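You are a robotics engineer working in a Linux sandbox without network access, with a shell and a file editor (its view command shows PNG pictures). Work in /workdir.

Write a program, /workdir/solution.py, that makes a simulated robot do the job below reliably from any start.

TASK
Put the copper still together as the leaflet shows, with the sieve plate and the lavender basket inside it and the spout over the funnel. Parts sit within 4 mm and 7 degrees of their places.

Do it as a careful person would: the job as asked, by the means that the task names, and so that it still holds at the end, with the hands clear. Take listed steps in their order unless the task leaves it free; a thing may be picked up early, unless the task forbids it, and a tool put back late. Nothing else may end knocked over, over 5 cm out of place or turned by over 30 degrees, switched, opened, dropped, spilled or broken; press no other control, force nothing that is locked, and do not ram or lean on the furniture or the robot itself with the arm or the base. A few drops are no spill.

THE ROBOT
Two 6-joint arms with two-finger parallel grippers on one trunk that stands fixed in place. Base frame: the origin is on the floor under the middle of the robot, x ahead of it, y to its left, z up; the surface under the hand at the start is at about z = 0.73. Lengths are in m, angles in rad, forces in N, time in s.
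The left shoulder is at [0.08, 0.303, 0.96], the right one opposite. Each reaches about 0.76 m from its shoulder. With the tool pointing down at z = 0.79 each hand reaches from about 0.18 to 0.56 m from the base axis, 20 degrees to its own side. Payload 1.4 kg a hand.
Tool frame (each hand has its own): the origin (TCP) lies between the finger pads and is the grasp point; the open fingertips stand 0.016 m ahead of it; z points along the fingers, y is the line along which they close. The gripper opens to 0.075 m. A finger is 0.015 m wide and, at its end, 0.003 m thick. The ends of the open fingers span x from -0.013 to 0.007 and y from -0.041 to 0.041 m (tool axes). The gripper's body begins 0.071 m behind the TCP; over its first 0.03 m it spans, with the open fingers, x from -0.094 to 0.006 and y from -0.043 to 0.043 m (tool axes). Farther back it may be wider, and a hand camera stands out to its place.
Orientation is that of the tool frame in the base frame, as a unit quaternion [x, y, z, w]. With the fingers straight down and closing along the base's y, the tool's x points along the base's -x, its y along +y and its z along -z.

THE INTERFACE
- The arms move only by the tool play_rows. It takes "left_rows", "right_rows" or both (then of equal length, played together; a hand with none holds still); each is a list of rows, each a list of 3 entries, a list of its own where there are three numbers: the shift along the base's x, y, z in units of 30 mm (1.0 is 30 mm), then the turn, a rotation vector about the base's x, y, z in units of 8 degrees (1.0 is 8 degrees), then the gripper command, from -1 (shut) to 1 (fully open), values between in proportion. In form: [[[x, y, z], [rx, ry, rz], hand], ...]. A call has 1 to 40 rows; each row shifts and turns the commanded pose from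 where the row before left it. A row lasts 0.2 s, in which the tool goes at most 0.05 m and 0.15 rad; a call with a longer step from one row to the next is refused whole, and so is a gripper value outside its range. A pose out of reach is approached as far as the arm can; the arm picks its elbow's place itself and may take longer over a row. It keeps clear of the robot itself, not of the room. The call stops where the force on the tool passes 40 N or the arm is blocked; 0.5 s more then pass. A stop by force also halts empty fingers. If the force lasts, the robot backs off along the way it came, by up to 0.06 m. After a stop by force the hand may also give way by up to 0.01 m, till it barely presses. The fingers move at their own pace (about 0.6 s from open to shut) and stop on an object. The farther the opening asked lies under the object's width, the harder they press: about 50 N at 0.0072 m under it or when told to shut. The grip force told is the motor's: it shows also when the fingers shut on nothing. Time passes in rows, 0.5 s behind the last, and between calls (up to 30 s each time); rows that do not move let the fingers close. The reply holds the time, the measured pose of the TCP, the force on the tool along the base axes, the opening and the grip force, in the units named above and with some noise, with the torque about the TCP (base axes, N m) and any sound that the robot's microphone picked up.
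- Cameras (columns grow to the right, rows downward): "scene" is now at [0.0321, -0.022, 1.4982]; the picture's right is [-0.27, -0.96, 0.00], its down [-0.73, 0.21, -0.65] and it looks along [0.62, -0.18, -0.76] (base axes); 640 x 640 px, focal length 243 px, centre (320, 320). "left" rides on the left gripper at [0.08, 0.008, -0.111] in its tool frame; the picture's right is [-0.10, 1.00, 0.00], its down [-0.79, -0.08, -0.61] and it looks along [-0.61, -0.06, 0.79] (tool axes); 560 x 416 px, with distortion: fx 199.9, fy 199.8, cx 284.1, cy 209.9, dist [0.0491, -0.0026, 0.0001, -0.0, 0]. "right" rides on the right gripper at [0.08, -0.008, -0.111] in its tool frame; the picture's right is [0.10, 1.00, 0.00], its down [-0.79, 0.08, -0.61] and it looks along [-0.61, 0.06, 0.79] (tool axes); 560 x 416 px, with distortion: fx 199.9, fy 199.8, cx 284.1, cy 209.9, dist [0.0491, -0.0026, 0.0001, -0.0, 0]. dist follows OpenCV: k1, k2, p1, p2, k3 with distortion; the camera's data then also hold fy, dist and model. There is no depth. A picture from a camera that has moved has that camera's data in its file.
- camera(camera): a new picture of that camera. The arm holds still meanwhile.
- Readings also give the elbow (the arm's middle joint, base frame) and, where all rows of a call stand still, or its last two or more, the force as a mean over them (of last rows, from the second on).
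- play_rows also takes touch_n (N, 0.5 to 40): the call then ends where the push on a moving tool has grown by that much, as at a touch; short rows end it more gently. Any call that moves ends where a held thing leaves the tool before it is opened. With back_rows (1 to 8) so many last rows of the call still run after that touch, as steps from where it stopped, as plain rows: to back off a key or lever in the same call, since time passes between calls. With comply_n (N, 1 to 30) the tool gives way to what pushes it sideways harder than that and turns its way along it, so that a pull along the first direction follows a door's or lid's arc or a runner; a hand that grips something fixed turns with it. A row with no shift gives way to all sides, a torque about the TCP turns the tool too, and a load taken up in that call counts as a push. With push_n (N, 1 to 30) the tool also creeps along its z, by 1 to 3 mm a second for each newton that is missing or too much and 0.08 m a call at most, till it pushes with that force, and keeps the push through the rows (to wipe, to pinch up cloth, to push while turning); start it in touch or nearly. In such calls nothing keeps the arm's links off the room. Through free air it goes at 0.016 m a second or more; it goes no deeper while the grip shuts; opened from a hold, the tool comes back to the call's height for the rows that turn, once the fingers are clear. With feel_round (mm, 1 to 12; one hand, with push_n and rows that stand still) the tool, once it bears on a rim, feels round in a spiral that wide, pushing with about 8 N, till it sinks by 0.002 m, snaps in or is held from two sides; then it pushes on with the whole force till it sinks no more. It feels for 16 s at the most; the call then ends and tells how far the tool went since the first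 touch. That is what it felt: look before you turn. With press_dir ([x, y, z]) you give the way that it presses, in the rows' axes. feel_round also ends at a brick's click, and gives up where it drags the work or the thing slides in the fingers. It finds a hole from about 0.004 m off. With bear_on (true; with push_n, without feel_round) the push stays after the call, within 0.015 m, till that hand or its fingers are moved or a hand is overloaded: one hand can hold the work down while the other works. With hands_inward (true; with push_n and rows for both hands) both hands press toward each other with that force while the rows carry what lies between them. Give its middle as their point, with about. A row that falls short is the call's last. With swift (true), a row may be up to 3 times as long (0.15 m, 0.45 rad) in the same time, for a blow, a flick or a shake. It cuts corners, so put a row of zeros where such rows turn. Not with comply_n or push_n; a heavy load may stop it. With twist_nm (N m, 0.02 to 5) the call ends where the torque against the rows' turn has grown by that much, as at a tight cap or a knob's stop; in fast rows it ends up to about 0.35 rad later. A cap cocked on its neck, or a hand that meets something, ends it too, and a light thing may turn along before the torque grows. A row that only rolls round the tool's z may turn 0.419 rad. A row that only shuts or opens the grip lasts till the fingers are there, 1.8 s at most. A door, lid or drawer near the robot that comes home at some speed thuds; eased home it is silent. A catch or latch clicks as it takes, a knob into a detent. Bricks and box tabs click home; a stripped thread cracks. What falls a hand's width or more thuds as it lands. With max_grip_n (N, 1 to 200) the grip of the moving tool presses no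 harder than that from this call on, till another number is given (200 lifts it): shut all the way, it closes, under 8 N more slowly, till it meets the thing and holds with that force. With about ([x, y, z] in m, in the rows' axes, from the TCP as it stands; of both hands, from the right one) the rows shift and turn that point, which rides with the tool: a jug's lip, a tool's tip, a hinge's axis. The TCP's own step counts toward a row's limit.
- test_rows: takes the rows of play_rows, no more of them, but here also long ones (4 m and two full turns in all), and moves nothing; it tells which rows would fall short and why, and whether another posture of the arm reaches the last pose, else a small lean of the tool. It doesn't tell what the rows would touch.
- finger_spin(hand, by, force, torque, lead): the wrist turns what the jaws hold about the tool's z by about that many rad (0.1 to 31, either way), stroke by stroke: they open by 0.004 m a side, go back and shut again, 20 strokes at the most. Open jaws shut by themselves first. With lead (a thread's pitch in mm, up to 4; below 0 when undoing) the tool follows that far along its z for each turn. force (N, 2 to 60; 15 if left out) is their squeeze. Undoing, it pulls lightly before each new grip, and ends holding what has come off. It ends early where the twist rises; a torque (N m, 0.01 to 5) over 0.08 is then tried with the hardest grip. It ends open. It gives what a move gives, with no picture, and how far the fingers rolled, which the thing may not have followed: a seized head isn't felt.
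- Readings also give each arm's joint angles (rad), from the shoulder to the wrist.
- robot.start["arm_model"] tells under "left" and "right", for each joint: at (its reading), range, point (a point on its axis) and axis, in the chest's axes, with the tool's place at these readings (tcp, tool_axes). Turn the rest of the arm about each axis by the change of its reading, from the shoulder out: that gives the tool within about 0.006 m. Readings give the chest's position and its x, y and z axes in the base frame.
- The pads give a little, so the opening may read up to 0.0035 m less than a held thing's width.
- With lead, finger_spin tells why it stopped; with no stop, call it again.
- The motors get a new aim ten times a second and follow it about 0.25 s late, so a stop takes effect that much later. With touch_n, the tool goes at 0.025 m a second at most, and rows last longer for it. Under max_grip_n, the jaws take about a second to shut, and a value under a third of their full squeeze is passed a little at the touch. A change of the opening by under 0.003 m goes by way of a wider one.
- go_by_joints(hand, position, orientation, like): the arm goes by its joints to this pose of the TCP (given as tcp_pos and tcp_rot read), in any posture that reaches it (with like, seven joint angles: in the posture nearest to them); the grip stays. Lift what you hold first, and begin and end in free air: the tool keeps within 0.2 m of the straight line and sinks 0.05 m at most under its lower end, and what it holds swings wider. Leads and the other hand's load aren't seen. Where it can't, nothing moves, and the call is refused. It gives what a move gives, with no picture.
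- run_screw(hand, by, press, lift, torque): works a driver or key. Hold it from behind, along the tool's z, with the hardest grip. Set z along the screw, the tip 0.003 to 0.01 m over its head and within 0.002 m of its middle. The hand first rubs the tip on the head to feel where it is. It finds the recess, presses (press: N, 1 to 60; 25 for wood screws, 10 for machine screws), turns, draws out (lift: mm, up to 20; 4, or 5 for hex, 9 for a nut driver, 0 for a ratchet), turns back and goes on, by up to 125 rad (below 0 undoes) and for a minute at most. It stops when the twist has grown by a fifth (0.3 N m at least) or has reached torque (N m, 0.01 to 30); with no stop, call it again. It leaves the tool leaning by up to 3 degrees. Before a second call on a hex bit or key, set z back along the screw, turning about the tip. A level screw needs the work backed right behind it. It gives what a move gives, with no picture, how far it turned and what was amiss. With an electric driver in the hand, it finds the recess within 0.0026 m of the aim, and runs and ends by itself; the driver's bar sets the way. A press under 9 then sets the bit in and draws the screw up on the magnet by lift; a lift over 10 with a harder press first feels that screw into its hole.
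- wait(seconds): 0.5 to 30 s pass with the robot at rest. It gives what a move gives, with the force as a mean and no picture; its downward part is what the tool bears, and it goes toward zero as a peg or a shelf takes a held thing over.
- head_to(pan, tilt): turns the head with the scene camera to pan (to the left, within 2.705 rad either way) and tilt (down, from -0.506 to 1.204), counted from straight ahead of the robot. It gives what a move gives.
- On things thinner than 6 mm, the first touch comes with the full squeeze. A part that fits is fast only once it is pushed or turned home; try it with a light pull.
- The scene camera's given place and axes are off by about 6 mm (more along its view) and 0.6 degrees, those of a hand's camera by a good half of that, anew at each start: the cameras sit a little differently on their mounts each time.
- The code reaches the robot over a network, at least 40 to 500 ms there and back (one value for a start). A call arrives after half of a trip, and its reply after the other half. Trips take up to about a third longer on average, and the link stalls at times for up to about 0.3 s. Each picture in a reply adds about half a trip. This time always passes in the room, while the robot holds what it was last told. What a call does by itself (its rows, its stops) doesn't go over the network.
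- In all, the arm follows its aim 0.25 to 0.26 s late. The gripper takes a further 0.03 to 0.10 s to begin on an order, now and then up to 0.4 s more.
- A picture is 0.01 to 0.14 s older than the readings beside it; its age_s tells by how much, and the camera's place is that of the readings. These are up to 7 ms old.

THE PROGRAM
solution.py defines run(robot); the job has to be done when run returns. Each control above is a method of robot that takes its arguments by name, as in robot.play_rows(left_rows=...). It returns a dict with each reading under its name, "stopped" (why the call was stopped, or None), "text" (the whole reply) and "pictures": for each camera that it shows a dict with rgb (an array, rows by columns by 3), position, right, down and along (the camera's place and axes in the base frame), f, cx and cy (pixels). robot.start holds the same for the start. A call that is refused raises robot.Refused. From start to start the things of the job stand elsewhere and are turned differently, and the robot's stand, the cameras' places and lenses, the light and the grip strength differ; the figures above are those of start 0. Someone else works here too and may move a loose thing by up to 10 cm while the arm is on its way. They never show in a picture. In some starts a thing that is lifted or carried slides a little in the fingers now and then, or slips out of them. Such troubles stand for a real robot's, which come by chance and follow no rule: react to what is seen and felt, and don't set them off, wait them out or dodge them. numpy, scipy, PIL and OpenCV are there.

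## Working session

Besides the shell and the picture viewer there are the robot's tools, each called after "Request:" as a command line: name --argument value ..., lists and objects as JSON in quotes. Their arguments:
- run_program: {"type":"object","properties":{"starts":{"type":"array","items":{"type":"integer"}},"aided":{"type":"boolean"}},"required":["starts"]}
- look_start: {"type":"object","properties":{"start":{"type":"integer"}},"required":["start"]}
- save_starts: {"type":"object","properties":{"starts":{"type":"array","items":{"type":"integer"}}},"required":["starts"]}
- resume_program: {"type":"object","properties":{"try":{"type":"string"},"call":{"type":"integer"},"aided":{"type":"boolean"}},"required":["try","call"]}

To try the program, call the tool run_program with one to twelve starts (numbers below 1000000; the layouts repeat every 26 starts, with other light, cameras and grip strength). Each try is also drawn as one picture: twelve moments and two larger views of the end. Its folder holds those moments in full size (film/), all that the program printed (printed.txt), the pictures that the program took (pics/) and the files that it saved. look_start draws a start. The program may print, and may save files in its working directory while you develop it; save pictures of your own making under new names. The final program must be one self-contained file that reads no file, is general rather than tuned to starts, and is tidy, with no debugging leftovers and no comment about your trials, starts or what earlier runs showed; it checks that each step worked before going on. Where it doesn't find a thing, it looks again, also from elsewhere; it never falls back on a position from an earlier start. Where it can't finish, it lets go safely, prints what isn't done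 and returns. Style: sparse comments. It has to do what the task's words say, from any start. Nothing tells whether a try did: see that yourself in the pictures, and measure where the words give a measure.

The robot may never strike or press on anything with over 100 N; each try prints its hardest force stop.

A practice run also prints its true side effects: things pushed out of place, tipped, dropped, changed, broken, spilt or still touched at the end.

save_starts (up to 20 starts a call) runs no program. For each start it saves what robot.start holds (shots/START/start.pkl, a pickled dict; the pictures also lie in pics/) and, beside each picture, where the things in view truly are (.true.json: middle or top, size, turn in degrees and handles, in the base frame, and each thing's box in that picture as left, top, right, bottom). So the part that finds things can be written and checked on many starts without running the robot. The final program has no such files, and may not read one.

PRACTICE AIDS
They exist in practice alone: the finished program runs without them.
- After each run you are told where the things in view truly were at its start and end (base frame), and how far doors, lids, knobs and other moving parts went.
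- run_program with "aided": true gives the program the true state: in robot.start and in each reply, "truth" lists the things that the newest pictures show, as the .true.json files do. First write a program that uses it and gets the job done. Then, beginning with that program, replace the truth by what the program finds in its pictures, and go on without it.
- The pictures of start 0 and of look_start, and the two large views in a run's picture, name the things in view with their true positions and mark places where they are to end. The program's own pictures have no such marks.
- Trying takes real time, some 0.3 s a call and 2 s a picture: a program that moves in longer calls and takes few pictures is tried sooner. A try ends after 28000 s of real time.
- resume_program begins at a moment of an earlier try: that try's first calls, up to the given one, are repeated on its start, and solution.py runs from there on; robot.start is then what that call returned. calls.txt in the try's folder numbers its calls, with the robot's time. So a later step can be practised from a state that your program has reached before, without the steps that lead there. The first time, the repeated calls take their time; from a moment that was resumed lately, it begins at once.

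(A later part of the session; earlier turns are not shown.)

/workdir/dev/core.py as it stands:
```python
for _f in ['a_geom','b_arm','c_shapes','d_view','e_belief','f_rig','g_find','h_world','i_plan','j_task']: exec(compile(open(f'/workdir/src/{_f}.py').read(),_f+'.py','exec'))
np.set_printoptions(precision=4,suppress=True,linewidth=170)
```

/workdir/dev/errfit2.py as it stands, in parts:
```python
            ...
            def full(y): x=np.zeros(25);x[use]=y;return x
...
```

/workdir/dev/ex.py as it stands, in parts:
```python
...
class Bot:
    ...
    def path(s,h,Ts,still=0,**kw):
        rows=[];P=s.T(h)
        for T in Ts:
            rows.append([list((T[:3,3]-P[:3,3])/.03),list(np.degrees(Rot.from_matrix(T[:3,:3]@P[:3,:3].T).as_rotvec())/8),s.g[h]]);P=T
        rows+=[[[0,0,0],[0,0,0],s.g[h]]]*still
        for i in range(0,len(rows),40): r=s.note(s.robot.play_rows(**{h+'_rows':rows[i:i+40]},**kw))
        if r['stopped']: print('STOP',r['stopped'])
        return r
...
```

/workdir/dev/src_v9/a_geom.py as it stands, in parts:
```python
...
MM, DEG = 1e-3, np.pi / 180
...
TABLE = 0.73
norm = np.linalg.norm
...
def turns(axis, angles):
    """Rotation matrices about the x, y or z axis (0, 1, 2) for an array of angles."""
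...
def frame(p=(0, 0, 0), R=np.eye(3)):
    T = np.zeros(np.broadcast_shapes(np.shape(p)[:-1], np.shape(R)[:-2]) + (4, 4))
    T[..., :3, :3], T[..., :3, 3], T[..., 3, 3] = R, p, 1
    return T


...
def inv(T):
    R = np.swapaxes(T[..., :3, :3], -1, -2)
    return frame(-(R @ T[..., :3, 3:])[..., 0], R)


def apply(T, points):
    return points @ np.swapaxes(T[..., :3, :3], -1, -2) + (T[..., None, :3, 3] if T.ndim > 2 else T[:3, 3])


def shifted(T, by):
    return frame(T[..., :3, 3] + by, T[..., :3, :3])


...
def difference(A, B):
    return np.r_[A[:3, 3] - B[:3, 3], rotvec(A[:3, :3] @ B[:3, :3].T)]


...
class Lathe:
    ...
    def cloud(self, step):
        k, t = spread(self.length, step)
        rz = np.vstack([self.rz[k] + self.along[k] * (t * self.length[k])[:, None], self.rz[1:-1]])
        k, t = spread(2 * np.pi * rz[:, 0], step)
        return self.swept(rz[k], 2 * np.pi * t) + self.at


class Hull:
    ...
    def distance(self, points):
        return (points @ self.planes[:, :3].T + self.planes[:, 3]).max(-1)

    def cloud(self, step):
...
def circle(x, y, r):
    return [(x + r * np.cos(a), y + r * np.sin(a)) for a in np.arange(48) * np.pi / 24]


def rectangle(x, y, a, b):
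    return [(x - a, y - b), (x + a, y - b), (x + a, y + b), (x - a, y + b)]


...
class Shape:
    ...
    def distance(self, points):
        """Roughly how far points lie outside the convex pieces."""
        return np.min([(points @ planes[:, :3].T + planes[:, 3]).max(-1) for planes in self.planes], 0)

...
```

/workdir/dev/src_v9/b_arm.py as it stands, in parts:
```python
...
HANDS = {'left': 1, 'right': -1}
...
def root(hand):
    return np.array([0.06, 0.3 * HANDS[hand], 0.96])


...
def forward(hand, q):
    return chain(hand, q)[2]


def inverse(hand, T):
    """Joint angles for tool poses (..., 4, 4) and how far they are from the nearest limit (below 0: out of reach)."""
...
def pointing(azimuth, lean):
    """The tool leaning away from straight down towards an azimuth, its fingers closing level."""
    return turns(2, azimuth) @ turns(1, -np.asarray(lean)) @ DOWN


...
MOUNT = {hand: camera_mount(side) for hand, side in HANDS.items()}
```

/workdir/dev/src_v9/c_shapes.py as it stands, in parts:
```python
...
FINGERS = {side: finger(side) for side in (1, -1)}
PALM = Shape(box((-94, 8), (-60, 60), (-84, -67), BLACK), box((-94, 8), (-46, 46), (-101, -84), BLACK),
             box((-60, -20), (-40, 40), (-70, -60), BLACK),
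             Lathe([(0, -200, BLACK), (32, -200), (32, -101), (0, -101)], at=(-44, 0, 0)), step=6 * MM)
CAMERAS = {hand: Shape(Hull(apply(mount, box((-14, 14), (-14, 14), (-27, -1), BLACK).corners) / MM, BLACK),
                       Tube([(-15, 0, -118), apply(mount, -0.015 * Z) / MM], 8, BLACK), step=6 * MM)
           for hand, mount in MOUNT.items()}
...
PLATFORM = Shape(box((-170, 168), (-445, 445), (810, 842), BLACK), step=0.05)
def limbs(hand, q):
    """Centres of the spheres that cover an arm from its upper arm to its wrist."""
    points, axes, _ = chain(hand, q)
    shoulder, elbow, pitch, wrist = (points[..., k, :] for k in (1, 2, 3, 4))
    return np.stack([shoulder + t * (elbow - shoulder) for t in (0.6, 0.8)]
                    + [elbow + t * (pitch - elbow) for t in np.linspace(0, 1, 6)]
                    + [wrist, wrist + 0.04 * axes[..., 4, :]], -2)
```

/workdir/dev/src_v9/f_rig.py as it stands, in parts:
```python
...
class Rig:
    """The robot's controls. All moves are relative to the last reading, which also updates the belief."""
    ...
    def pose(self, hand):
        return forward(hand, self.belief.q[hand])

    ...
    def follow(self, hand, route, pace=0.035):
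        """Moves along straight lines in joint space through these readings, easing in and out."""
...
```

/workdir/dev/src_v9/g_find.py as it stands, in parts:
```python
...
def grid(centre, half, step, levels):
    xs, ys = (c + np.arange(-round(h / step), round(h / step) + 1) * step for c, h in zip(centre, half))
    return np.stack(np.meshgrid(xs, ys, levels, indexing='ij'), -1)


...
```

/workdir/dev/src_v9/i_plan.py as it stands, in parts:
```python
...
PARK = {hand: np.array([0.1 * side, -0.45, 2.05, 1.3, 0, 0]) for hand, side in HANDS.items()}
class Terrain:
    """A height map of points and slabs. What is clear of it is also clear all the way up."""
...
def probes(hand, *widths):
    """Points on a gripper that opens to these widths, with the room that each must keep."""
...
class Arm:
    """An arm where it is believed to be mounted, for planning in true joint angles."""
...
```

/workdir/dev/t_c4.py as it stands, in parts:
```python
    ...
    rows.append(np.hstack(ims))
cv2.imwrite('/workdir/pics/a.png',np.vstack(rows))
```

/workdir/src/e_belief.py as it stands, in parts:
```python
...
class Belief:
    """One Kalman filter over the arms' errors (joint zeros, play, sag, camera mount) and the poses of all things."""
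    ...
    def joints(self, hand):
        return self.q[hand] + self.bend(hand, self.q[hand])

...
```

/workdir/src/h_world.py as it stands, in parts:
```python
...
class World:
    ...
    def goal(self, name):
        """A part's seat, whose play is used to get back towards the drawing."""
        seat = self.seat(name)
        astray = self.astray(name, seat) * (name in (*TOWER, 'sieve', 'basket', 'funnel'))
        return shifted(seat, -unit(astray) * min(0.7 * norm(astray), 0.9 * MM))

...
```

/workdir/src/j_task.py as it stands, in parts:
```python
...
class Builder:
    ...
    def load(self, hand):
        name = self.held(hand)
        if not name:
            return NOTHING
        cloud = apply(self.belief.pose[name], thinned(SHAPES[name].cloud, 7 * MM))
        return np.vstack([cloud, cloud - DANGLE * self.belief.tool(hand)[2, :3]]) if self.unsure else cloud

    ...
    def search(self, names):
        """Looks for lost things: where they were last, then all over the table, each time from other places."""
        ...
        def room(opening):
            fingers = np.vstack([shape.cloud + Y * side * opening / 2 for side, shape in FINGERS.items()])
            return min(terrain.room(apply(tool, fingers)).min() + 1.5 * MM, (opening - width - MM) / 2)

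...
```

```bash
cd /workdir/dev; export OMP_NUM_THREADS=1 OPENBLAS_NUM_THREADS=1; sed -n 95,112p ../src/c_shapes.py; cat > t_plat.py <<'E'
from spy import *
import glob,json,sys
def clear(hand,T,w=0.04):
    pts,keep=probes(hand,w);P=apply(T,pts)
    d=PLATFORM.pieces[0].distance(P)
    lo,hi=PLATFORM.cloud.min(0),PLATFORM.cloud.max(0)
    d=norm(np.maximum(np.maximum(lo-P,P-hi),0),axis=1)
    k=d.argmin();q=inverse(hand,T)[0];L=limbs(hand,q);dl=norm(np.maximum(np.maximum(lo-L,L-hi),0),axis=1)
    return d[k],pts[k],P[k],dl.min()
rows=[]
for f in glob.glob('/workdir/runs/0[23]*/pics/*.json'):
    n,c=f.split('/')[-1][:-5].split('_')[:2]
    if c not in HANDS or 'true' in f: continue
    p=json.load(open(f))
    if p['position'][0]>0.3 or p['position'][2]>0.93: continue
    T=frame(p['position'],np.array([p['right'],p['down'],p['along']]).T)@inv(MOUNT[c])
    rows.append((*clear(c,T),f.split('/')[-3],n,c,T))
rows.sort(key=lambda r:r[0])
for r in rows[:70]: print('%.1f'%(r[0]*1e3),(r[1]*1e3).round(),(r[2]*1e3).round(),'limb %.0f'%(r[3]*1e3),*r[4:7],(r[7][:3,3]*1e3).round(),r[7][:3,2].round(2))
E
python t_plat.py
```

```text
        hull.ends, hull.faces = hull.ends[real], hull.faces[real]
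    return Shape(*hulls)


FINGERS = {side: finger(side) for side in (1, -1)}
PALM = Shape(box((-94, 8), (-60, 60), (-84, -67), BLACK), box((-94, 8), (-46, 46), (-101, -84), BLACK),
             box((-60, -20), (-40, 40), (-70, -60), BLACK),
             Lathe([(0, -200, BLACK), (32, -200), (32, -101), (0, -101)], at=(-44, 0, 0)), step=6 * MM)
CAMERAS = {hand: Shape(Hull(apply(mount, box((-14, 14), (-14, 14), (-27, -1), BLACK).corners) / MM, BLACK),
                       Tube([(-15, 0, -118), apply(mount, -0.015 * Z) / MM], 8, BLACK), step=6 * MM)
           for hand, mount in MOUNT.items()}
LIMB_RADIUS = 0.047
PLATFORM = Shape(box((-170, 168), (-445, 445), (810, 842), BLACK), step=0.05)


def limbs(hand, q):
    """Centres of the spheres that cover an arm from its upper arm to its wrist."""
    points, axes, _ = chain(hand, q)
1.5 [  8.  60. -67.] [170.  74. 840.] limb 123 033_start89 447 right [211.  30. 773.] [ 0.05  0.05 -1.  ]
1.7 [  8. -60. -67.] [ 170. -331.  830.] limb 122 033_start89 245 right [ 177. -268.  766.] [-0.41  0.2  -0.89]
2.1 [  8.  60. -67.] [170.  74. 837.] limb 121 029_start63 469 right [212.  31. 770.] [ 0.04  0.05 -1.  ]
2.3 [  8. -33. -30.] [ 170. -301.  814.] limb 133 033_start89 240 right [ 179. -269.  782.] [-0.4   0.19 -0.9 ]
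2.7 [  8. -33. -30.] [ 169. -299.  807.] limb 129 033_start89 250 right [ 179. -267.  777.] [-0.4   0.2  -0.89]
3.2 [  8.  60. -67.] [171.  73. 840.] limb 124 030_start63 469 right [212.  29. 772.] [ 0.04  0.05 -1.  ]
3.2 [ 106.   25. -124.] [171. 328. 830.] limb 146 029_start61 206 left [307. 400. 770.] [ 0.36  0.3  -0.88]
3.2 [ 106.   25. -124.] [171. 328. 830.] limb 146 029_start61 205 left [307. 400. 770.] [ 0.36  0.3  -0.88]
3.5 [  87.    5. -141.] [169. -42. 807.] limb 106 027_start43 611 right [288.  71. 788.] [ 0.44  0.68 -0.58]
3.6 [  8. -40. -48.] [ 171. -315.  845.] limb 138 029_start63 095 right [ 210. -351.  810.] [-0.01 -0.54 -0.84]
4.2 [ 106.   25. -124.] [172. 319. 820.] limb 141 029_start61 261 left [308. 398. 769.] [ 0.38  0.37 -0.85]
4.2 [ 106.   25. -124.] [172. 319. 820.] limb 141 029_start61 260 left [308. 398. 769.] [ 0.38  0.37 -0.85]
4.8 [ 103.   24. -120.] [172. 383. 845.] limb 160 029_start61 164 left [312. 404. 770.] [ 0.34  0.13 -0.93]
4.8 [ 103.   24. -120.] [172. 383. 845.] limb 160 029_start61 163 left [312. 404. 770.] [ 0.34  0.13 -0.93]
4.9 [  8.  60. -67.] [ 173. -141.  841.] limb 128 033_start92 948 right [ 200. -194.  773.] [-0.14 -0.07 -0.99]
5.1 [  8.  60. -67.] [173. -93. 836.] limb 126 024_start23 202 right [ 222. -127.  768.] [ 0.    0.02 -1.  ]
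5.7 [  7.  20. -12.] [173. 448. 835.] limb 158 033_start92 556 left [187. 430. 826.] [ 0.12 -0.09 -0.99]
6.7 [  8. -60. -67.] [ 175. -157.  834.] limb 127 033_start89 664 right [195. -96. 770.] [-0.24  0.19 -0.95]
6.7 [  8. -60. -67.] [ 175. -157.  834.] limb 127 033_start89 663 right [195. -96. 770.] [-0.24  0.19 -0.95]
7.1 [  8.  60. -67.] [ 175. -313.  833.] limb 122 024_start23 621 right [ 236. -284.  773.] [ 0.01  0.35 -0.94]
7.3 [  87.    5. -141.] [167. -39. 803.] limb 101 027_start43 620 right [287.  73. 780.] [ 0.46  0.65 -0.61]
7.4 [  7.  20. -12.] [174. 450. 834.] limb 158 022_start14 659 left [186. 431. 826.] [ 0.13 -0.1  -0.99]
8.4 [  7. -25.  -2.] [176. 410. 808.] limb 149 029_start66 654 left [188. 432. 801.] [-0.2  -0.09 -0.98]
8.4 [  8. -43. -55.] [ 175. -307.  846.] limb 136 030_start63 084 right [ 211. -352.  806.] [-0.08 -0.52 -0.85]
8.6 [  8.  33. -30.] [ 176. -226.  808.] limb 137 029_start63 261 right [ 180. -261.  778.] [-0.43 -0.15 -0.89]
8.8 [  8.  33. -30.] [ 177. -224.  809.] limb 138 030_start63 268 right [ 180. -258.  780.] [-0.44 -0.16 -0.89]
8.8 [  8. -40. -48.] [ 177. -310.  843.] limb 138 033_start89 055 right [ 211. -351.  808.] [-0.08 -0.52 -0.85]
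9.1 [  8.  33. -30.] [ 177. -224.  807.] limb 137 030_start63 278 right [ 180. -258.  777.] [-0.43 -0.16 -0.89]
9.2 [  7.  20. -12.] [174. 452. 807.] limb 132 022_start14 655 left [186. 433. 799.] [ 0.14 -0.1  -0.99]
9.2 [ 109.   -3. -124.] [169. 434. 851.] limb 163 029_start61 298 left [308. 406. 767.] [ 0.28 -0.28 -0.92]
9.3 [  8.  60. -67.] [177. -90. 837.] limb 128 031_start75 216 right [ 220. -131.  769.] [ 0.    0.04 -1.  ]
9.5 [  8.  21. -30.] [172. 454. 828.] limb 136 033_start92 551 left [189. 433. 801.] [ 0.12 -0.09 -0.99]
10.0 [ 106.   25. -124.] [178. 332. 842.] limb 162 029_start61 183 left [310. 399. 771.] [ 0.29  0.32 -0.9 ]
10.0 [ 106.   25. -124.] [178. 332. 842.] limb 162 029_start61 184 left [310. 399. 771.] [ 0.28  0.32 -0.9 ]
10.0 [  8.  60. -67.] [ 178. -138.  838.] limb 128 022_start14 731 right [ 200. -194.  770.] [-0.15 -0.06 -0.99]
10.2 [  8.  33. -30.] [ 178. -224.  808.] limb 139 029_start63 252 right [ 181. -258.  778.] [-0.44 -0.15 -0.89]
10.5 [ 109.    3. -124.] [179. -90. 835.] limb 143 025_start4 151 right [295.  13. 778.] [ 0.35  0.34 -0.88]
10.6 [  8.  60. -67.] [173. -95. 851.] limb 137 024_start23 195 right [ 222. -130.  784.] [ 0.    0.03 -1.  ]
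10.9 [  8. -43. -55.] [ 179. -237.  843.] limb 129 033_start92 822 right [ 198. -193.  792.] [ 0.17  0.02 -0.98]
11.2 [  8. -43. -55.] [ 179. -237.  841.] limb 127 033_start92 729 right [ 198. -193.  790.] [ 0.18  0.02 -0.98]
11.4 [  8. -43. -55.] [ 179. -237.  842.] limb 128 033_start92 683 right [ 199. -193.  791.] [ 0.18  0.02 -0.98]
11.4 [-23. -26.  -9.] [ 179. -361.  844.] limb 155 030_start63 089 right [ 209. -353.  826.] [-0.08 -0.52 -0.85]
11.5 [  8. -43. -55.] [ 180. -236.  842.] limb 128 033_start92 776 right [ 199. -193.  790.] [ 0.18  0.02 -0.98]
11.7 [ 106.   25. -124.] [173. 382. 853.] limb 168 029_start61 143 left [313. 405. 769.] [ 0.3   0.16 -0.94]
11.7 [ 106.   25. -124.] [173. 382. 853.] limb 168 029_start61 142 left [313. 405. 769.] [ 0.3   0.16 -0.94]
11.8 [  8. -43. -55.] [ 180. -237.  843.] limb 128 033_start92 914 right [ 199. -194.  791.] [ 0.18  0.02 -0.98]
12.0 [  8.  33. -30.] [ 180. -226.  809.] limb 141 022_start11 371 right [ 183. -261.  780.] [-0.43 -0.16 -0.89]
12.0 [  8. -43. -55.] [ 180. -236.  843.] limb 128 033_start92 637 right [ 200. -193.  791.] [ 0.18  0.01 -0.98]
12.0 [  8. -43. -55.] [ 180. -237.  842.] limb 128 033_start92 868 right [ 199. -193.  791.] [ 0.18  0.02 -0.98]
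12.5 [  8.  33. -30.] [ 180. -226.  806.] limb 140 022_start11 382 right [ 183. -260.  777.] [-0.44 -0.15 -0.88]
12.6 [-17. -25.  -2.] [ 180. -360.  845.] limb 164 033_start89 061 right [ 208. -352.  836.] [-0.08 -0.53 -0.85]
12.6 [  8. -40. -48.] [ 181. -233.  843.] limb 136 033_start92 805 right [ 198. -192.  799.] [ 0.17  0.02 -0.99]
12.9 [  8. -40. -48.] [ 181. -234.  843.] limb 135 033_start92 667 right [ 198. -193.  798.] [ 0.17  0.02 -0.98]
13.2 [  2. -28. -15.] [ 180. -339.  847.] limb 163 029_start63 101 right [ 208. -351.  837.] [-0.01 -0.54 -0.84]
13.4 [  8.  40. -48.] [180.  55. 848.] limb 146 029_start63 473 right [210.  27. 800.] [ 0.04  0.04 -1.  ]
13.5 [  8.  40. -48.] [ 182. -215.  812.] limb 132 030_start63 272 right [ 180. -259.  766.] [-0.44 -0.16 -0.88]
13.6 [  8.  60. -67.] [ 180. -207.  848.] limb 134 029_start63 136 right [ 244. -185.  788.] [ 0.06  0.19 -0.98]
13.6 [  8.  60. -67.] [177. -89. 852.] limb 139 031_start75 210 right [ 220. -130.  784.] [ 0.01  0.03 -1.  ]
13.7 [  8. -40. -48.] [ 182. -235.  842.] limb 135 033_start92 897 right [ 199. -194.  798.] [ 0.18  0.03 -0.98]
14.2 [  8. -40. -48.] [ 182. -234.  843.] limb 136 033_start92 851 right [ 200. -193.  799.] [ 0.18  0.03 -0.98]
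14.3 [  8.  60. -67.] [ 181. -219.  848.] limb 138 030_start63 123 right [ 245. -189.  793.] [ 0.07  0.34 -0.94]
14.5 [  8.  40. -48.] [ 183. -216.  811.] limb 132 029_start63 257 right [ 181. -260.  765.] [-0.44 -0.15 -0.89]
14.6 [  8.  60. -67.] [ 180. -218.  851.] limb 139 033_start89 095 right [ 244. -189.  795.] [ 0.07  0.35 -0.94]
14.7 [  8. -40. -48.] [ 182. -234.  848.] limb 140 033_start92 713 right [ 199. -193.  803.] [ 0.18  0.03 -0.98]
14.8 [  8.  40. -48.] [181.  56. 848.] limb 147 033_start89 452 right [211.  28. 800.] [ 0.04  0.04 -1.  ]
14.9 [  93.    5. -104.] [ 179. -316.  852.] limb 166 033_start90 055 right [ 288. -319.  766.] [ 0.17 -0.02 -0.99]
15.9 [  8.  40. -48.] [183.  57. 848.] limb 147 030_start63 474 right [212.  29. 800.] [ 0.04  0.05 -1.  ]
15.9 [  8.  60. -67.] [ 184. -328.  832.] limb 124 031_start75 621 right [ 237. -286.  772.] [-0.06  0.34 -0.94]
16.1 [  8. -40. -48.] [ 183. -233.  849.] limb 141 033_start92 759 right [ 200. -192.  804.] [ 0.18  0.02 -0.98]
16.4 [ 106.  -25. -124.] [ 183. -332.  848.] limb 156 030_start73 182 right [ 301. -414.  765.] [ 0.23 -0.23 -0.94]
```

```bash
cd /workdir; cp solution.py dev/final_v3.py; cat dev/stub.py; cat > solution.py <<'E'
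import sys; sys.path.insert(0,'/workdir/dev')
from spy import *
import json
def run(robot):
    bel=Belief(); rig=Rig(robot,bel); hand='right'
    rig.follow('left',[PARK['left']]); rig.follow(hand,[PARK[hand]])
    p=json.load(open('/workdir/runs/033_start92/pics/683_right.json'))
    T=frame(p['position'],np.array([p['right'],p['down'],p['along']]).T)@inv(MOUNT[hand])
    print(inverse(hand,T))
    up=shifted(T,0.1*Z)
    rig.follow(hand,[inverse(hand,up)[0]])
    def test(goal):
        poses=[rig.pose(hand),frame(np.r_[goal[:2,3],0.89],goal[:3,:3])]+[frame(np.r_[goal[:2,3],z],goal[:3,:3]) for z in np.arange(0.83,0.759,-0.01)]
        steps=[difference(b,a) for a,b in zip(poses,poses[1:])]
        rows=[[(s[:3]/0.03).tolist(),(s[3:]/(8*DEG)).tolist(),0.0] for s in steps]
        return robot.test_rows(right_rows=rows)
    r=test(T); print(r.keys()); print(r['text'])
    for d in ((0.01,0),(0.02,0),(0.04,0),(0,0.03),(0,0.06),(0,0.1),(0,-0.03)):
        print(d,test(shifted(T,np.r_[d,0]))['text'][:400])
E
echo
```

```text
import sys,os; os.environ['OMP_NUM_THREADS']=os.environ['OPENBLAS_NUM_THREADS']='1'; sys.path.insert(0,'/workdir/dev')
from spy import *
def run(robot): go(robot)
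```

Request:
run_program --starts '[92]' --aided true

```text
start 92: the program ran to its end; ended at 9 s after 11 calls; force stops 0; side effects: none; picture: runs/034_start92/film.png
truly, at the start (base frame, m): still base middle [0.312, 0.033, 0.741], turned 56.0 degrees; spirit burner middle [0.316, 0.334, 0.758], turned 4.0 degrees; stove ring middle [0.291, 0.41, 0.766], turned 94.0 degrees; copper boiler middle [0.587, 0.422, 0.765], turned -170.0 degrees; sieve plate middle [0.387, 0.366, 0.754], turned -145.0 degrees; copper column middle [0.306, 0.262, 0.764], turned -89.0 degrees; lavender basket middle [0.423, 0.262, 0.761], turned -108.0 degrees; onion helmet middle [0.188, 0.432, 0.76], turned -95.0 degrees; square pillar middle [0.25, -0.185, 0.773], turned -90.0 degrees; blue receiving flask middle [0.494, -0.055, 0.754], turned 36.0 degrees; porcelain funnel middle [0.319, -0.41, 0.745], turned -68.0 degrees; cooling bucket middle [0.35, -0.224, 0.781], turned -163.0 degrees; cooling coil middle [0.373, -0.42, 0.755], turned 178.0 degrees; swan neck middle [0.467, -0.257, 0.782], turned -90.0 degrees; thermometer middle [0.204, -0.2, 0.745], turned -124.0 degrees; boiler board middle [0.31, 0.314, 0.736], turned -89.0 degrees
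truly, at the end (base frame, m): still base middle [0.312, 0.033, 0.741], turned 56.0 degrees; spirit burner middle [0.316, 0.334, 0.758], turned 4.0 degrees; stove ring middle [0.291, 0.41, 0.766], turned 94.0 degrees; copper boiler middle [0.587, 0.422, 0.765], turned -170.0 degrees; sieve plate middle [0.387, 0.366, 0.754], turned -145.0 degrees; copper column middle [0.306, 0.262, 0.764], turned -89.0 degrees; lavender basket middle [0.423, 0.262, 0.761], turned -108.0 degrees; onion helmet middle [0.188, 0.432, 0.76], turned -95.0 degrees; square pillar middle [0.25, -0.185, 0.773], turned -90.0 degrees; blue receiving flask middle [0.494, -0.055, 0.754], turned 36.0 degrees; porcelain funnel middle [0.319, -0.41, 0.745], turned -68.0 degrees; cooling bucket middle [0.35, -0.224, 0.781], turned -163.0 degrees; cooling coil middle [0.373, -0.42, 0.755], turned 178.0 degrees; swan neck middle [0.467, -0.257, 0.782], turned -90.0 degrees; thermometer middle [0.204, -0.2, 0.745], turned -124.0 degrees; cooler board middle [0.355, -0.256, 0.766], turned -90.0 degrees
(array([ 0.5871, -0.0664,  2.7203,  0.3222, -0.0794, -0.6165]), np.float64(0.32967043013028574))
dict_keys(['stopped', 'text', 'right hand would fall short', 'truth', 'pictures'])
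right hand would fall short: row 7, 8, 9 (row 7: the arm would meet the robot's body; short by 0.011 m and 0.0 rad; no clear posture reaches the last pose from here; it does with the tool turned by [-0.175, 0.192, -0.035] rad about the base axes)
(0.01, 0) right hand would fall short: row 7, 8, 9 (row 7: the arm would meet the robot's body; short by 0.004 m and 0.0 rad; no clear posture reaches the last pose from here; it does with the tool turned by [-0.175, 0.192, -0.035] rad about the base axes)
(0.02, 0) right hand would fall short: row 8, 9 (row 8: the arm would meet the robot's body; short by 0.004 m and 0.0 rad; no clear posture reaches the last pose from here; it does with the tool turned by [-0.175, 0.192, -0.035] rad about the base axes)
(0.04, 0) right hand would fall short: row 8, 9 (row 8: the arm would meet the robot's body; short by 0.004 m and 0.0 rad; no clear posture reaches the last pose from here; it does with the tool turned by [-0.175, 0.192, -0.035] rad about the base axes)
(0, 0.03) right hand would fall short: row 8, 9 (row 8: the arm would meet the robot's body; short by 0.004 m and 0.0 rad; no clear posture reaches the last pose from here; it does with the tool turned by [-0.175, 0.192, -0.035] rad about the base axes)
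(0, 0.06) right hand would fall short: row 8, 9 (row 8: the arm would meet the robot's body; short by 0.004 m and 0.0 rad; no clear posture reaches the last pose from here; it does with the tool turned by [-0.175, 0.192, -0.035] rad about the base axes)
(0, 0.1) right hand would fall short: row 8, 9 (row 8: the arm would meet the robot's body; short by 0.004 m and 0.0 rad; no clear posture reaches the last pose from here; it does with the tool turned by [-0.175, 0.192, -0.035] rad about the base axes)
(0, -0.03) right hand would fall short: row 2, 3, 4, 5, 6, 7, 8, 9 (row 2: the arm would meet the robot's body; short by 0.032 m and 0.0 rad; no clear posture reaches the last pose from here; it does with the tool turned by [-0.175, 0.192, -0.035] rad about the base axes)
```

```bash
cd /workdir; cat > solution.py <<'E'
import sys; sys.path.insert(0,'/workdir/dev')
from spy import *
import json
def run(robot):
    bel=Belief(); rig=Rig(robot,bel)
    rig.follow('left',[PARK['left']]); rig.follow('right',[PARK['right']])
    rng=np.random.default_rng(1); out=[]
    terrain=Terrain(np.array([[0.3,0,TABLE]]),[(np.array(rectangle(-0.03, 0, 0.11, 0.09)), 2)])
    for hand in HANDS:
        arm=Arm(hand,np.eye(4)); n=20000; side=HANDS[hand]
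        P=np.c_[rng.uniform(0.17,0.32,n),side*rng.uniform(-0.15,0.58,n),rng.uniform(0.745,0.83,n)]
        R=pointing(rng.uniform(-np.pi,np.pi,n),rng.uniform(0,1,n)**1.5*70*DEG)@turns(2,rng.normal(size=n)*0.7)
        T=frame(P,R); q,m=arm.joints(T); ok=(m>0.035)&(abs(R[:,2,1])<0.6)&(arm.joints(shifted(T,0.1*Z))[1]>0.03)
        T,q=T[ok],q[ok]; room=arm.room(terrain,q,0.04)
        eye=(T@MOUNT[hand])[:,:3,3]; lo,hi=PLATFORM.cloud.min(0),PLATFORM.cloud.max(0)
        d=norm(np.maximum(np.maximum(lo-eye,eye-hi),0),axis=1); b=norm((eye-root(hand))[:,:2],axis=1)
        pick=np.flatnonzero((room>-0.002)&((d<0.05)|(b<0.14)|(room<0.006)&(T[:,2,3]>0.77)))[:330]
        print(hand,ok.sum(),len(pick))
        for k in pick:
            g=T[k]
            route=np.linspace(bel.q[hand],arm.joints(shifted(g,0.1*Z))[0],6)
            poses=[rig.pose(hand),*forward(hand,route[1:]),shifted(g,0.04*Z),shifted(g,0.02*Z),g]
            steps=[difference(b_,a) for a,b_ in zip(poses,poses[1:])]
            rows=[[(s[:3]/0.03).tolist(),(s[3:]/(8*DEG)).tolist(),0.07] for s in steps]
            r=robot.test_rows(**{hand+'_rows':rows}); out.append((hand,g,room[k],r['text']))
            if len(out)==1: print({k:v for k,v in r.items() if k!='truth'})
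    pickle.dump(out,open('out.pkl','wb'))
E
echo
```

```text
(no output)
```

Request:
run_program --starts '[92]' --aided true

```text
start 92: the program ran to its end; ended at 90 s after 662 calls; force stops 0; side effects: none; picture: runs/035_start92/film.png
truly, at the start (base frame, m): still base middle [0.312, 0.033, 0.741], turned 56.0 degrees; spirit burner middle [0.316, 0.334, 0.758], turned 4.0 degrees; stove ring middle [0.291, 0.41, 0.766], turned 94.0 degrees; copper boiler middle [0.587, 0.422, 0.765], turned -170.0 degrees; sieve plate middle [0.387, 0.366, 0.754], turned -145.0 degrees; copper column middle [0.306, 0.262, 0.764], turned -89.0 degrees; lavender basket middle [0.423, 0.262, 0.761], turned -108.0 degrees; onion helmet middle [0.188, 0.432, 0.76], turned -95.0 degrees; square pillar middle [0.25, -0.185, 0.773], turned -90.0 degrees; blue receiving flask middle [0.494, -0.055, 0.754], turned 36.0 degrees; porcelain funnel middle [0.319, -0.41, 0.745], turned -68.0 degrees; cooling bucket middle [0.35, -0.224, 0.781], turned -163.0 degrees; cooling coil middle [0.373, -0.42, 0.755], turned 178.0 degrees; swan neck middle [0.467, -0.257, 0.782], turned -90.0 degrees; thermometer middle [0.204, -0.2, 0.745], turned -124.0 degrees; boiler board middle [0.31, 0.314, 0.736], turned -89.0 degrees
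truly, at the end (base frame, m): still base middle [0.312, 0.033, 0.741], turned 56.0 degrees; spirit burner middle [0.316, 0.334, 0.758], turned 4.0 degrees; stove ring middle [0.291, 0.41, 0.766], turned 94.0 degrees; copper boiler middle [0.587, 0.422, 0.765], turned -170.0 degrees; sieve plate middle [0.387, 0.366, 0.754], turned -145.0 degrees; copper column middle [0.306, 0.262, 0.764], turned -89.0 degrees; lavender basket middle [0.423, 0.262, 0.761], turned -108.0 degrees; onion helmet middle [0.188, 0.432, 0.76], turned -95.0 degrees; square pillar middle [0.25, -0.185, 0.773], turned -90.0 degrees; blue receiving flask middle [0.494, -0.055, 0.754], turned 36.0 degrees; porcelain funnel middle [0.319, -0.41, 0.745], turned -68.0 degrees; cooling bucket middle [0.35, -0.224, 0.781], turned -163.0 degrees; cooling coil middle [0.373, -0.42, 0.755], turned 178.0 degrees; swan neck middle [0.467, -0.257, 0.782], turned -90.0 degrees; thermometer middle [0.204, -0.2, 0.745], turned -124.0 degrees; boiler board middle [0.31, 0.314, 0.736], turned -89.0 degrees
left 10108 330
{'stopped': None, 'text': 'every row is in reach', 'every row is in reach': '', 'pictures': {}}
right 10129 330
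```

```bash
cd /workdir/dev; cp final_v3.py ../solution.py; export OMP_NUM_THREADS=1 OPENBLAS_NUM_THREADS=1; cat > t_plat2.py <<'E'
from spy import *
import re
import matplotlib; matplotlib.use('Agg'); import matplotlib.pyplot as plt
out=pickle.load(open('/workdir/runs/035_start92/out.pkl','rb'))
rows=[]
for hand,g,room,t in out:
    m=re.search(r'row ([\d, ]+) \(row \d+: ([^;]*);',t)
    bad=bool(m and '8' in m.group(1)); why=m.group(2) if m else ''
    eye=(g@MOUNT[hand])[:3,3]*(1,HANDS[hand],1)
    rows.append((bad,why,room,eye,hand,g,t))
print(collections.Counter((r[0],r[1]) for r in rows))
E=np.array([r[3] for r in rows]);bad=np.array([r[0] for r in rows])
f,a=plt.subplots(1,2,figsize=(16,8))
for k,(i,j) in enumerate(((0,2),(0,1))):
    a[k].scatter(E[~bad,i],E[~bad,j],c='g',s=10);a[k].scatter(E[bad,i],E[bad,j],c='r',s=14);a[k].set_aspect('equal');a[k].grid()
a[0].plot([0,.168,.168,0],[.842,.842,.81,.81])
plt.tight_layout();plt.savefig('/workdir/pics/a.png',dpi=80)
E
python t_plat2.py 2>&1 | tail -5
```

```text
Traceback (most recent call last):
  File "/workdir/dev/t_plat2.py", line 3, in <module>
    import matplotlib; matplotlib.use('Agg'); import matplotlib.pyplot as plt
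    ^^^^^^^^^^^^^^^^^
ModuleNotFoundError: No module named 'matplotlib'
```

```bash
cd /workdir/dev; export OMP_NUM_THREADS=1 OPENBLAS_NUM_THREADS=1; cat > t_plat2.py <<'E'
from spy import *
import re
out=pickle.load(open('/workdir/runs/035_start92/out.pkl','rb'))
rows=[]
for hand,g,room,t in out:
    m=re.search(r'row ([\d, ]+) \(row \d+: ([^;]*);',t)
    bad=bool(m and '8' in m.group(1)); why=m.group(2) if m else ''
    eye=(g@MOUNT[hand])[:3,3]*(1,HANDS[hand],1)
    rows.append((bad,why,room,eye,hand,g,t))
if __name__=='__main__':
    print(collections.Counter((r[0],r[1]) for r in rows))
    im=np.full((800,1600,3),255,np.uint8)
    A=lambda e:(int((e[0]-0.03)*2200),int((1.02-e[2])*2800)); Bp=lambda e:(int(900+(e[0]-0.0)*1100),int((0.6-e[1])*1000))
    cv2.rectangle(im,A((0,0,.842)),A((.168,0,.81)),(0,0,0),1);cv2.rectangle(im,Bp((0,-.445)),Bp((.168,.445)),(0,0,0),1);cv2.circle(im,Bp((.06,.3)),4,(0,0,0),-1)
    for r in sorted(rows,key=lambda r:r[0]):
        c=(0,0,255) if r[0] else (0,160,0)
        cv2.circle(im,A(r[3]),3,c,-1);cv2.circle(im,Bp(r[3]),3,c,-1)
    cv2.imwrite('/workdir/pics/a.png',im)
E
python t_plat2.py 2>&1 | tail -5
```

```text
Counter({(False, ''): 489, (True, "the arm would meet the robot's body"): 171})
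```

View /workdir/pics/a.png

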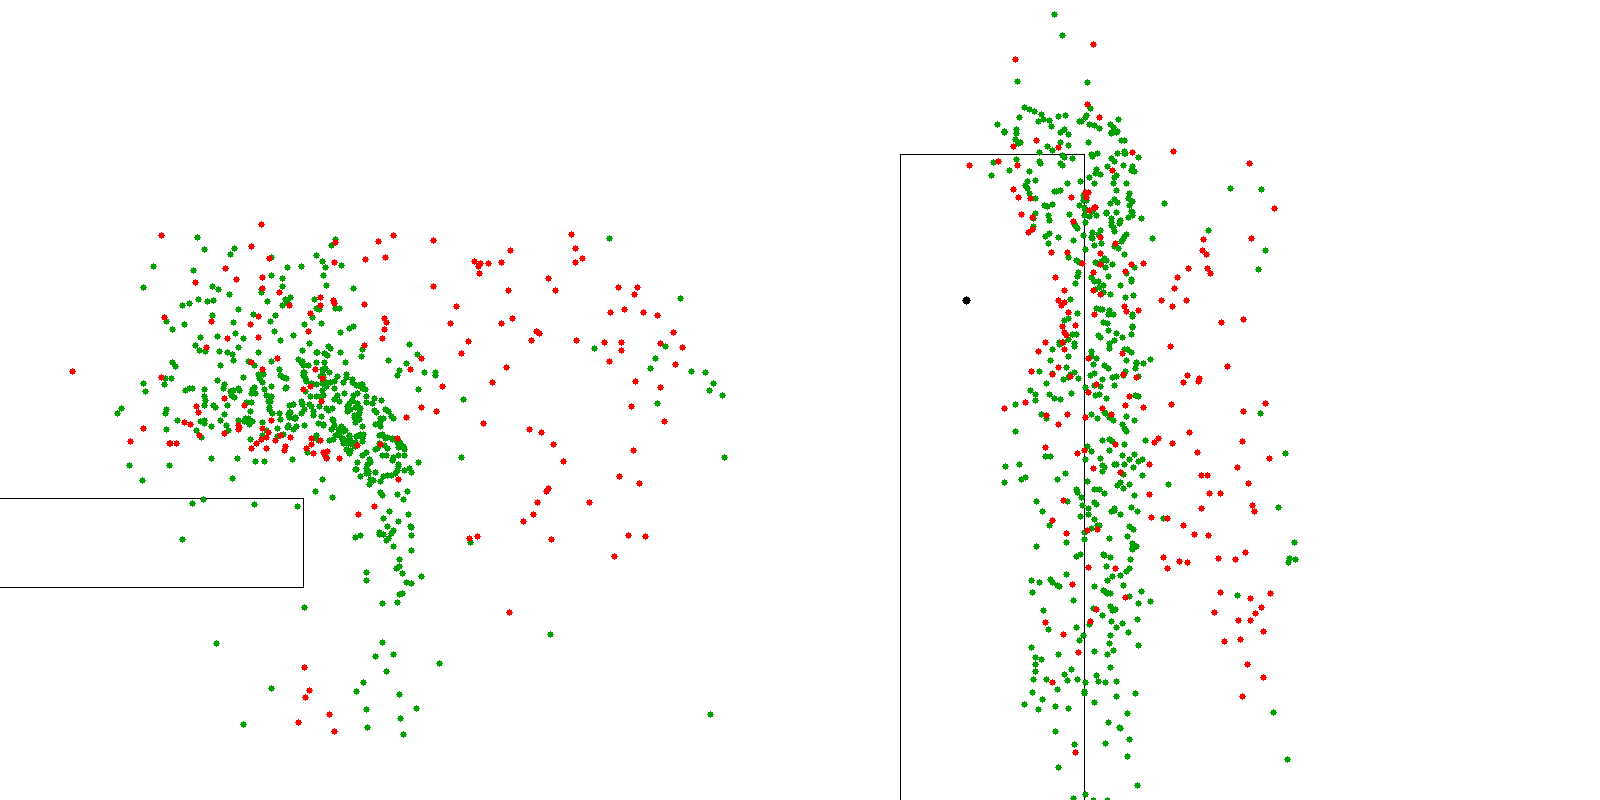

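```bash
cd /workdir/dev; export OMP_NUM_THREADS=1 OPENBLAS_NUM_THREADS=1; cat > t_plat3.py <<'E'
from t_plat2 import *
lo,hi=PLATFORM.cloud.min(0),PLATFORM.cloud.max(0)
D=lambda P:norm(np.maximum(np.maximum(lo-P,P-hi),0),axis=-1)
F=[];names=['tip','shank','palm','wrist','cam','eye','eyebase','limb']
for bad,why,room,eye,hand,g,t in rows:
    fin=np.vstack([FINGERS[s].cloud+Y*s*0.02 for s in (1,-1)])
    q=inverse(hand,g)[0];P=PALM.cloud
    first=int(re.search(r'row (\d+)',t).group(1)) if 'short' in t else 9
    cam=apply(g,CAMERAS[hand].cloud)
    F.append([bad,first,room*1e3,*(1e3*np.array([D(apply(g,fin[fin[:,2]>-0.012])).min(),D(apply(g,fin[fin[:,2]<=-0.012])).min(),D(apply(g,P[P[:,2]>-0.102])).min(),D(apply(g,P[P[:,2]<=-0.102])).min(),D(cam).min(),D(eye),norm((eye-(0.06,0.3,0))[:2]),D(limbs(hand,q)).min()])),eye[2]*1e3,eye[0]*1e3,eye[1]*1e3])
F=np.array(F);bad=F[:,0]>0
np.set_printoptions(linewidth=200,suppress=True)
if __name__=='__main__':
  print(collections.Counter(F[bad,1]))
  for k,n in enumerate(names):
    o=np.ones(len(F),bool)
    for j,th in enumerate((16,18,20,20,25,0,135,0)):
        if j!=k and not (k==5 and j==4): o&=F[:,3+j]>th
    edges=np.arange(0,44,2) if n not in('eyebase','limb') else np.arange(70,150,5)
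    print(n,' '.join('%d:%d/%d'%(a,(bad&o&(F[:,3+k]>=a)&(F[:,3+k]<b)).sum(),(o&(F[:,3+k]>=a)&(F[:,3+k]<b)).sum()) for a,b in zip(edges,edges[1:]) if (o&(F[:,3+k]>=a)&(F[:,3+k]<b)).any()))
  o=np.all(F[:,3:11]>(16,18,20,20,25,0,135,0),1);print(o.sum());print(F[o&bad].round())
E
python t_plat3.py 2>&1 | tail -40
```

```text
Counter({np.float64(8.0): 84, np.float64(6.0): 44, np.float64(7.0): 37, np.float64(5.0): 6})
tip 20:0/1 28:0/1 30:0/1 32:0/2 34:0/1 40:0/1
shank 2:1/1 4:3/3 6:7/7 8:2/2 10:11/11 12:0/2 14:0/3 16:1/4 20:0/1 22:0/2 24:0/1 26:0/2 28:0/4 30:0/4 32:0/4 34:0/3 36:0/2 40:0/4
palm 6:0/2 8:0/9 10:0/3 12:0/8 14:0/4 16:0/2 18:0/5 20:0/2 22:0/3 24:0/1 26:0/2 28:0/1 30:0/2 32:0/8 34:0/3 36:0/3 38:0/6 40:0/1
wrist 
cam 2:2/2 4:1/4 6:8/22 8:7/15 10:3/13 12:0/23 14:1/21 16:0/19 18:0/27 20:1/22 22:0/18 24:0/26 26:0/24 28:0/19 30:0/18 32:0/11 34:0/6 36:0/7 38:0/7 40:0/1
eye 16:4/4 18:3/5 20:6/7 22:3/6 24:2/12 26:0/15 28:1/18 30:0/20 32:1/19 34:0/15 36:1/19 38:1/26 40:0/27
eyebase 80:1/1 90:2/4 95:1/3 100:0/3 105:0/5 110:0/3 115:0/7 120:0/13 125:0/10 130:0/9 135:0/10 140:0/5
limb 75:0/1 80:0/1 95:0/1 120:0/2 125:0/2 130:0/5 135:0/5 140:0/8
122
[]
```

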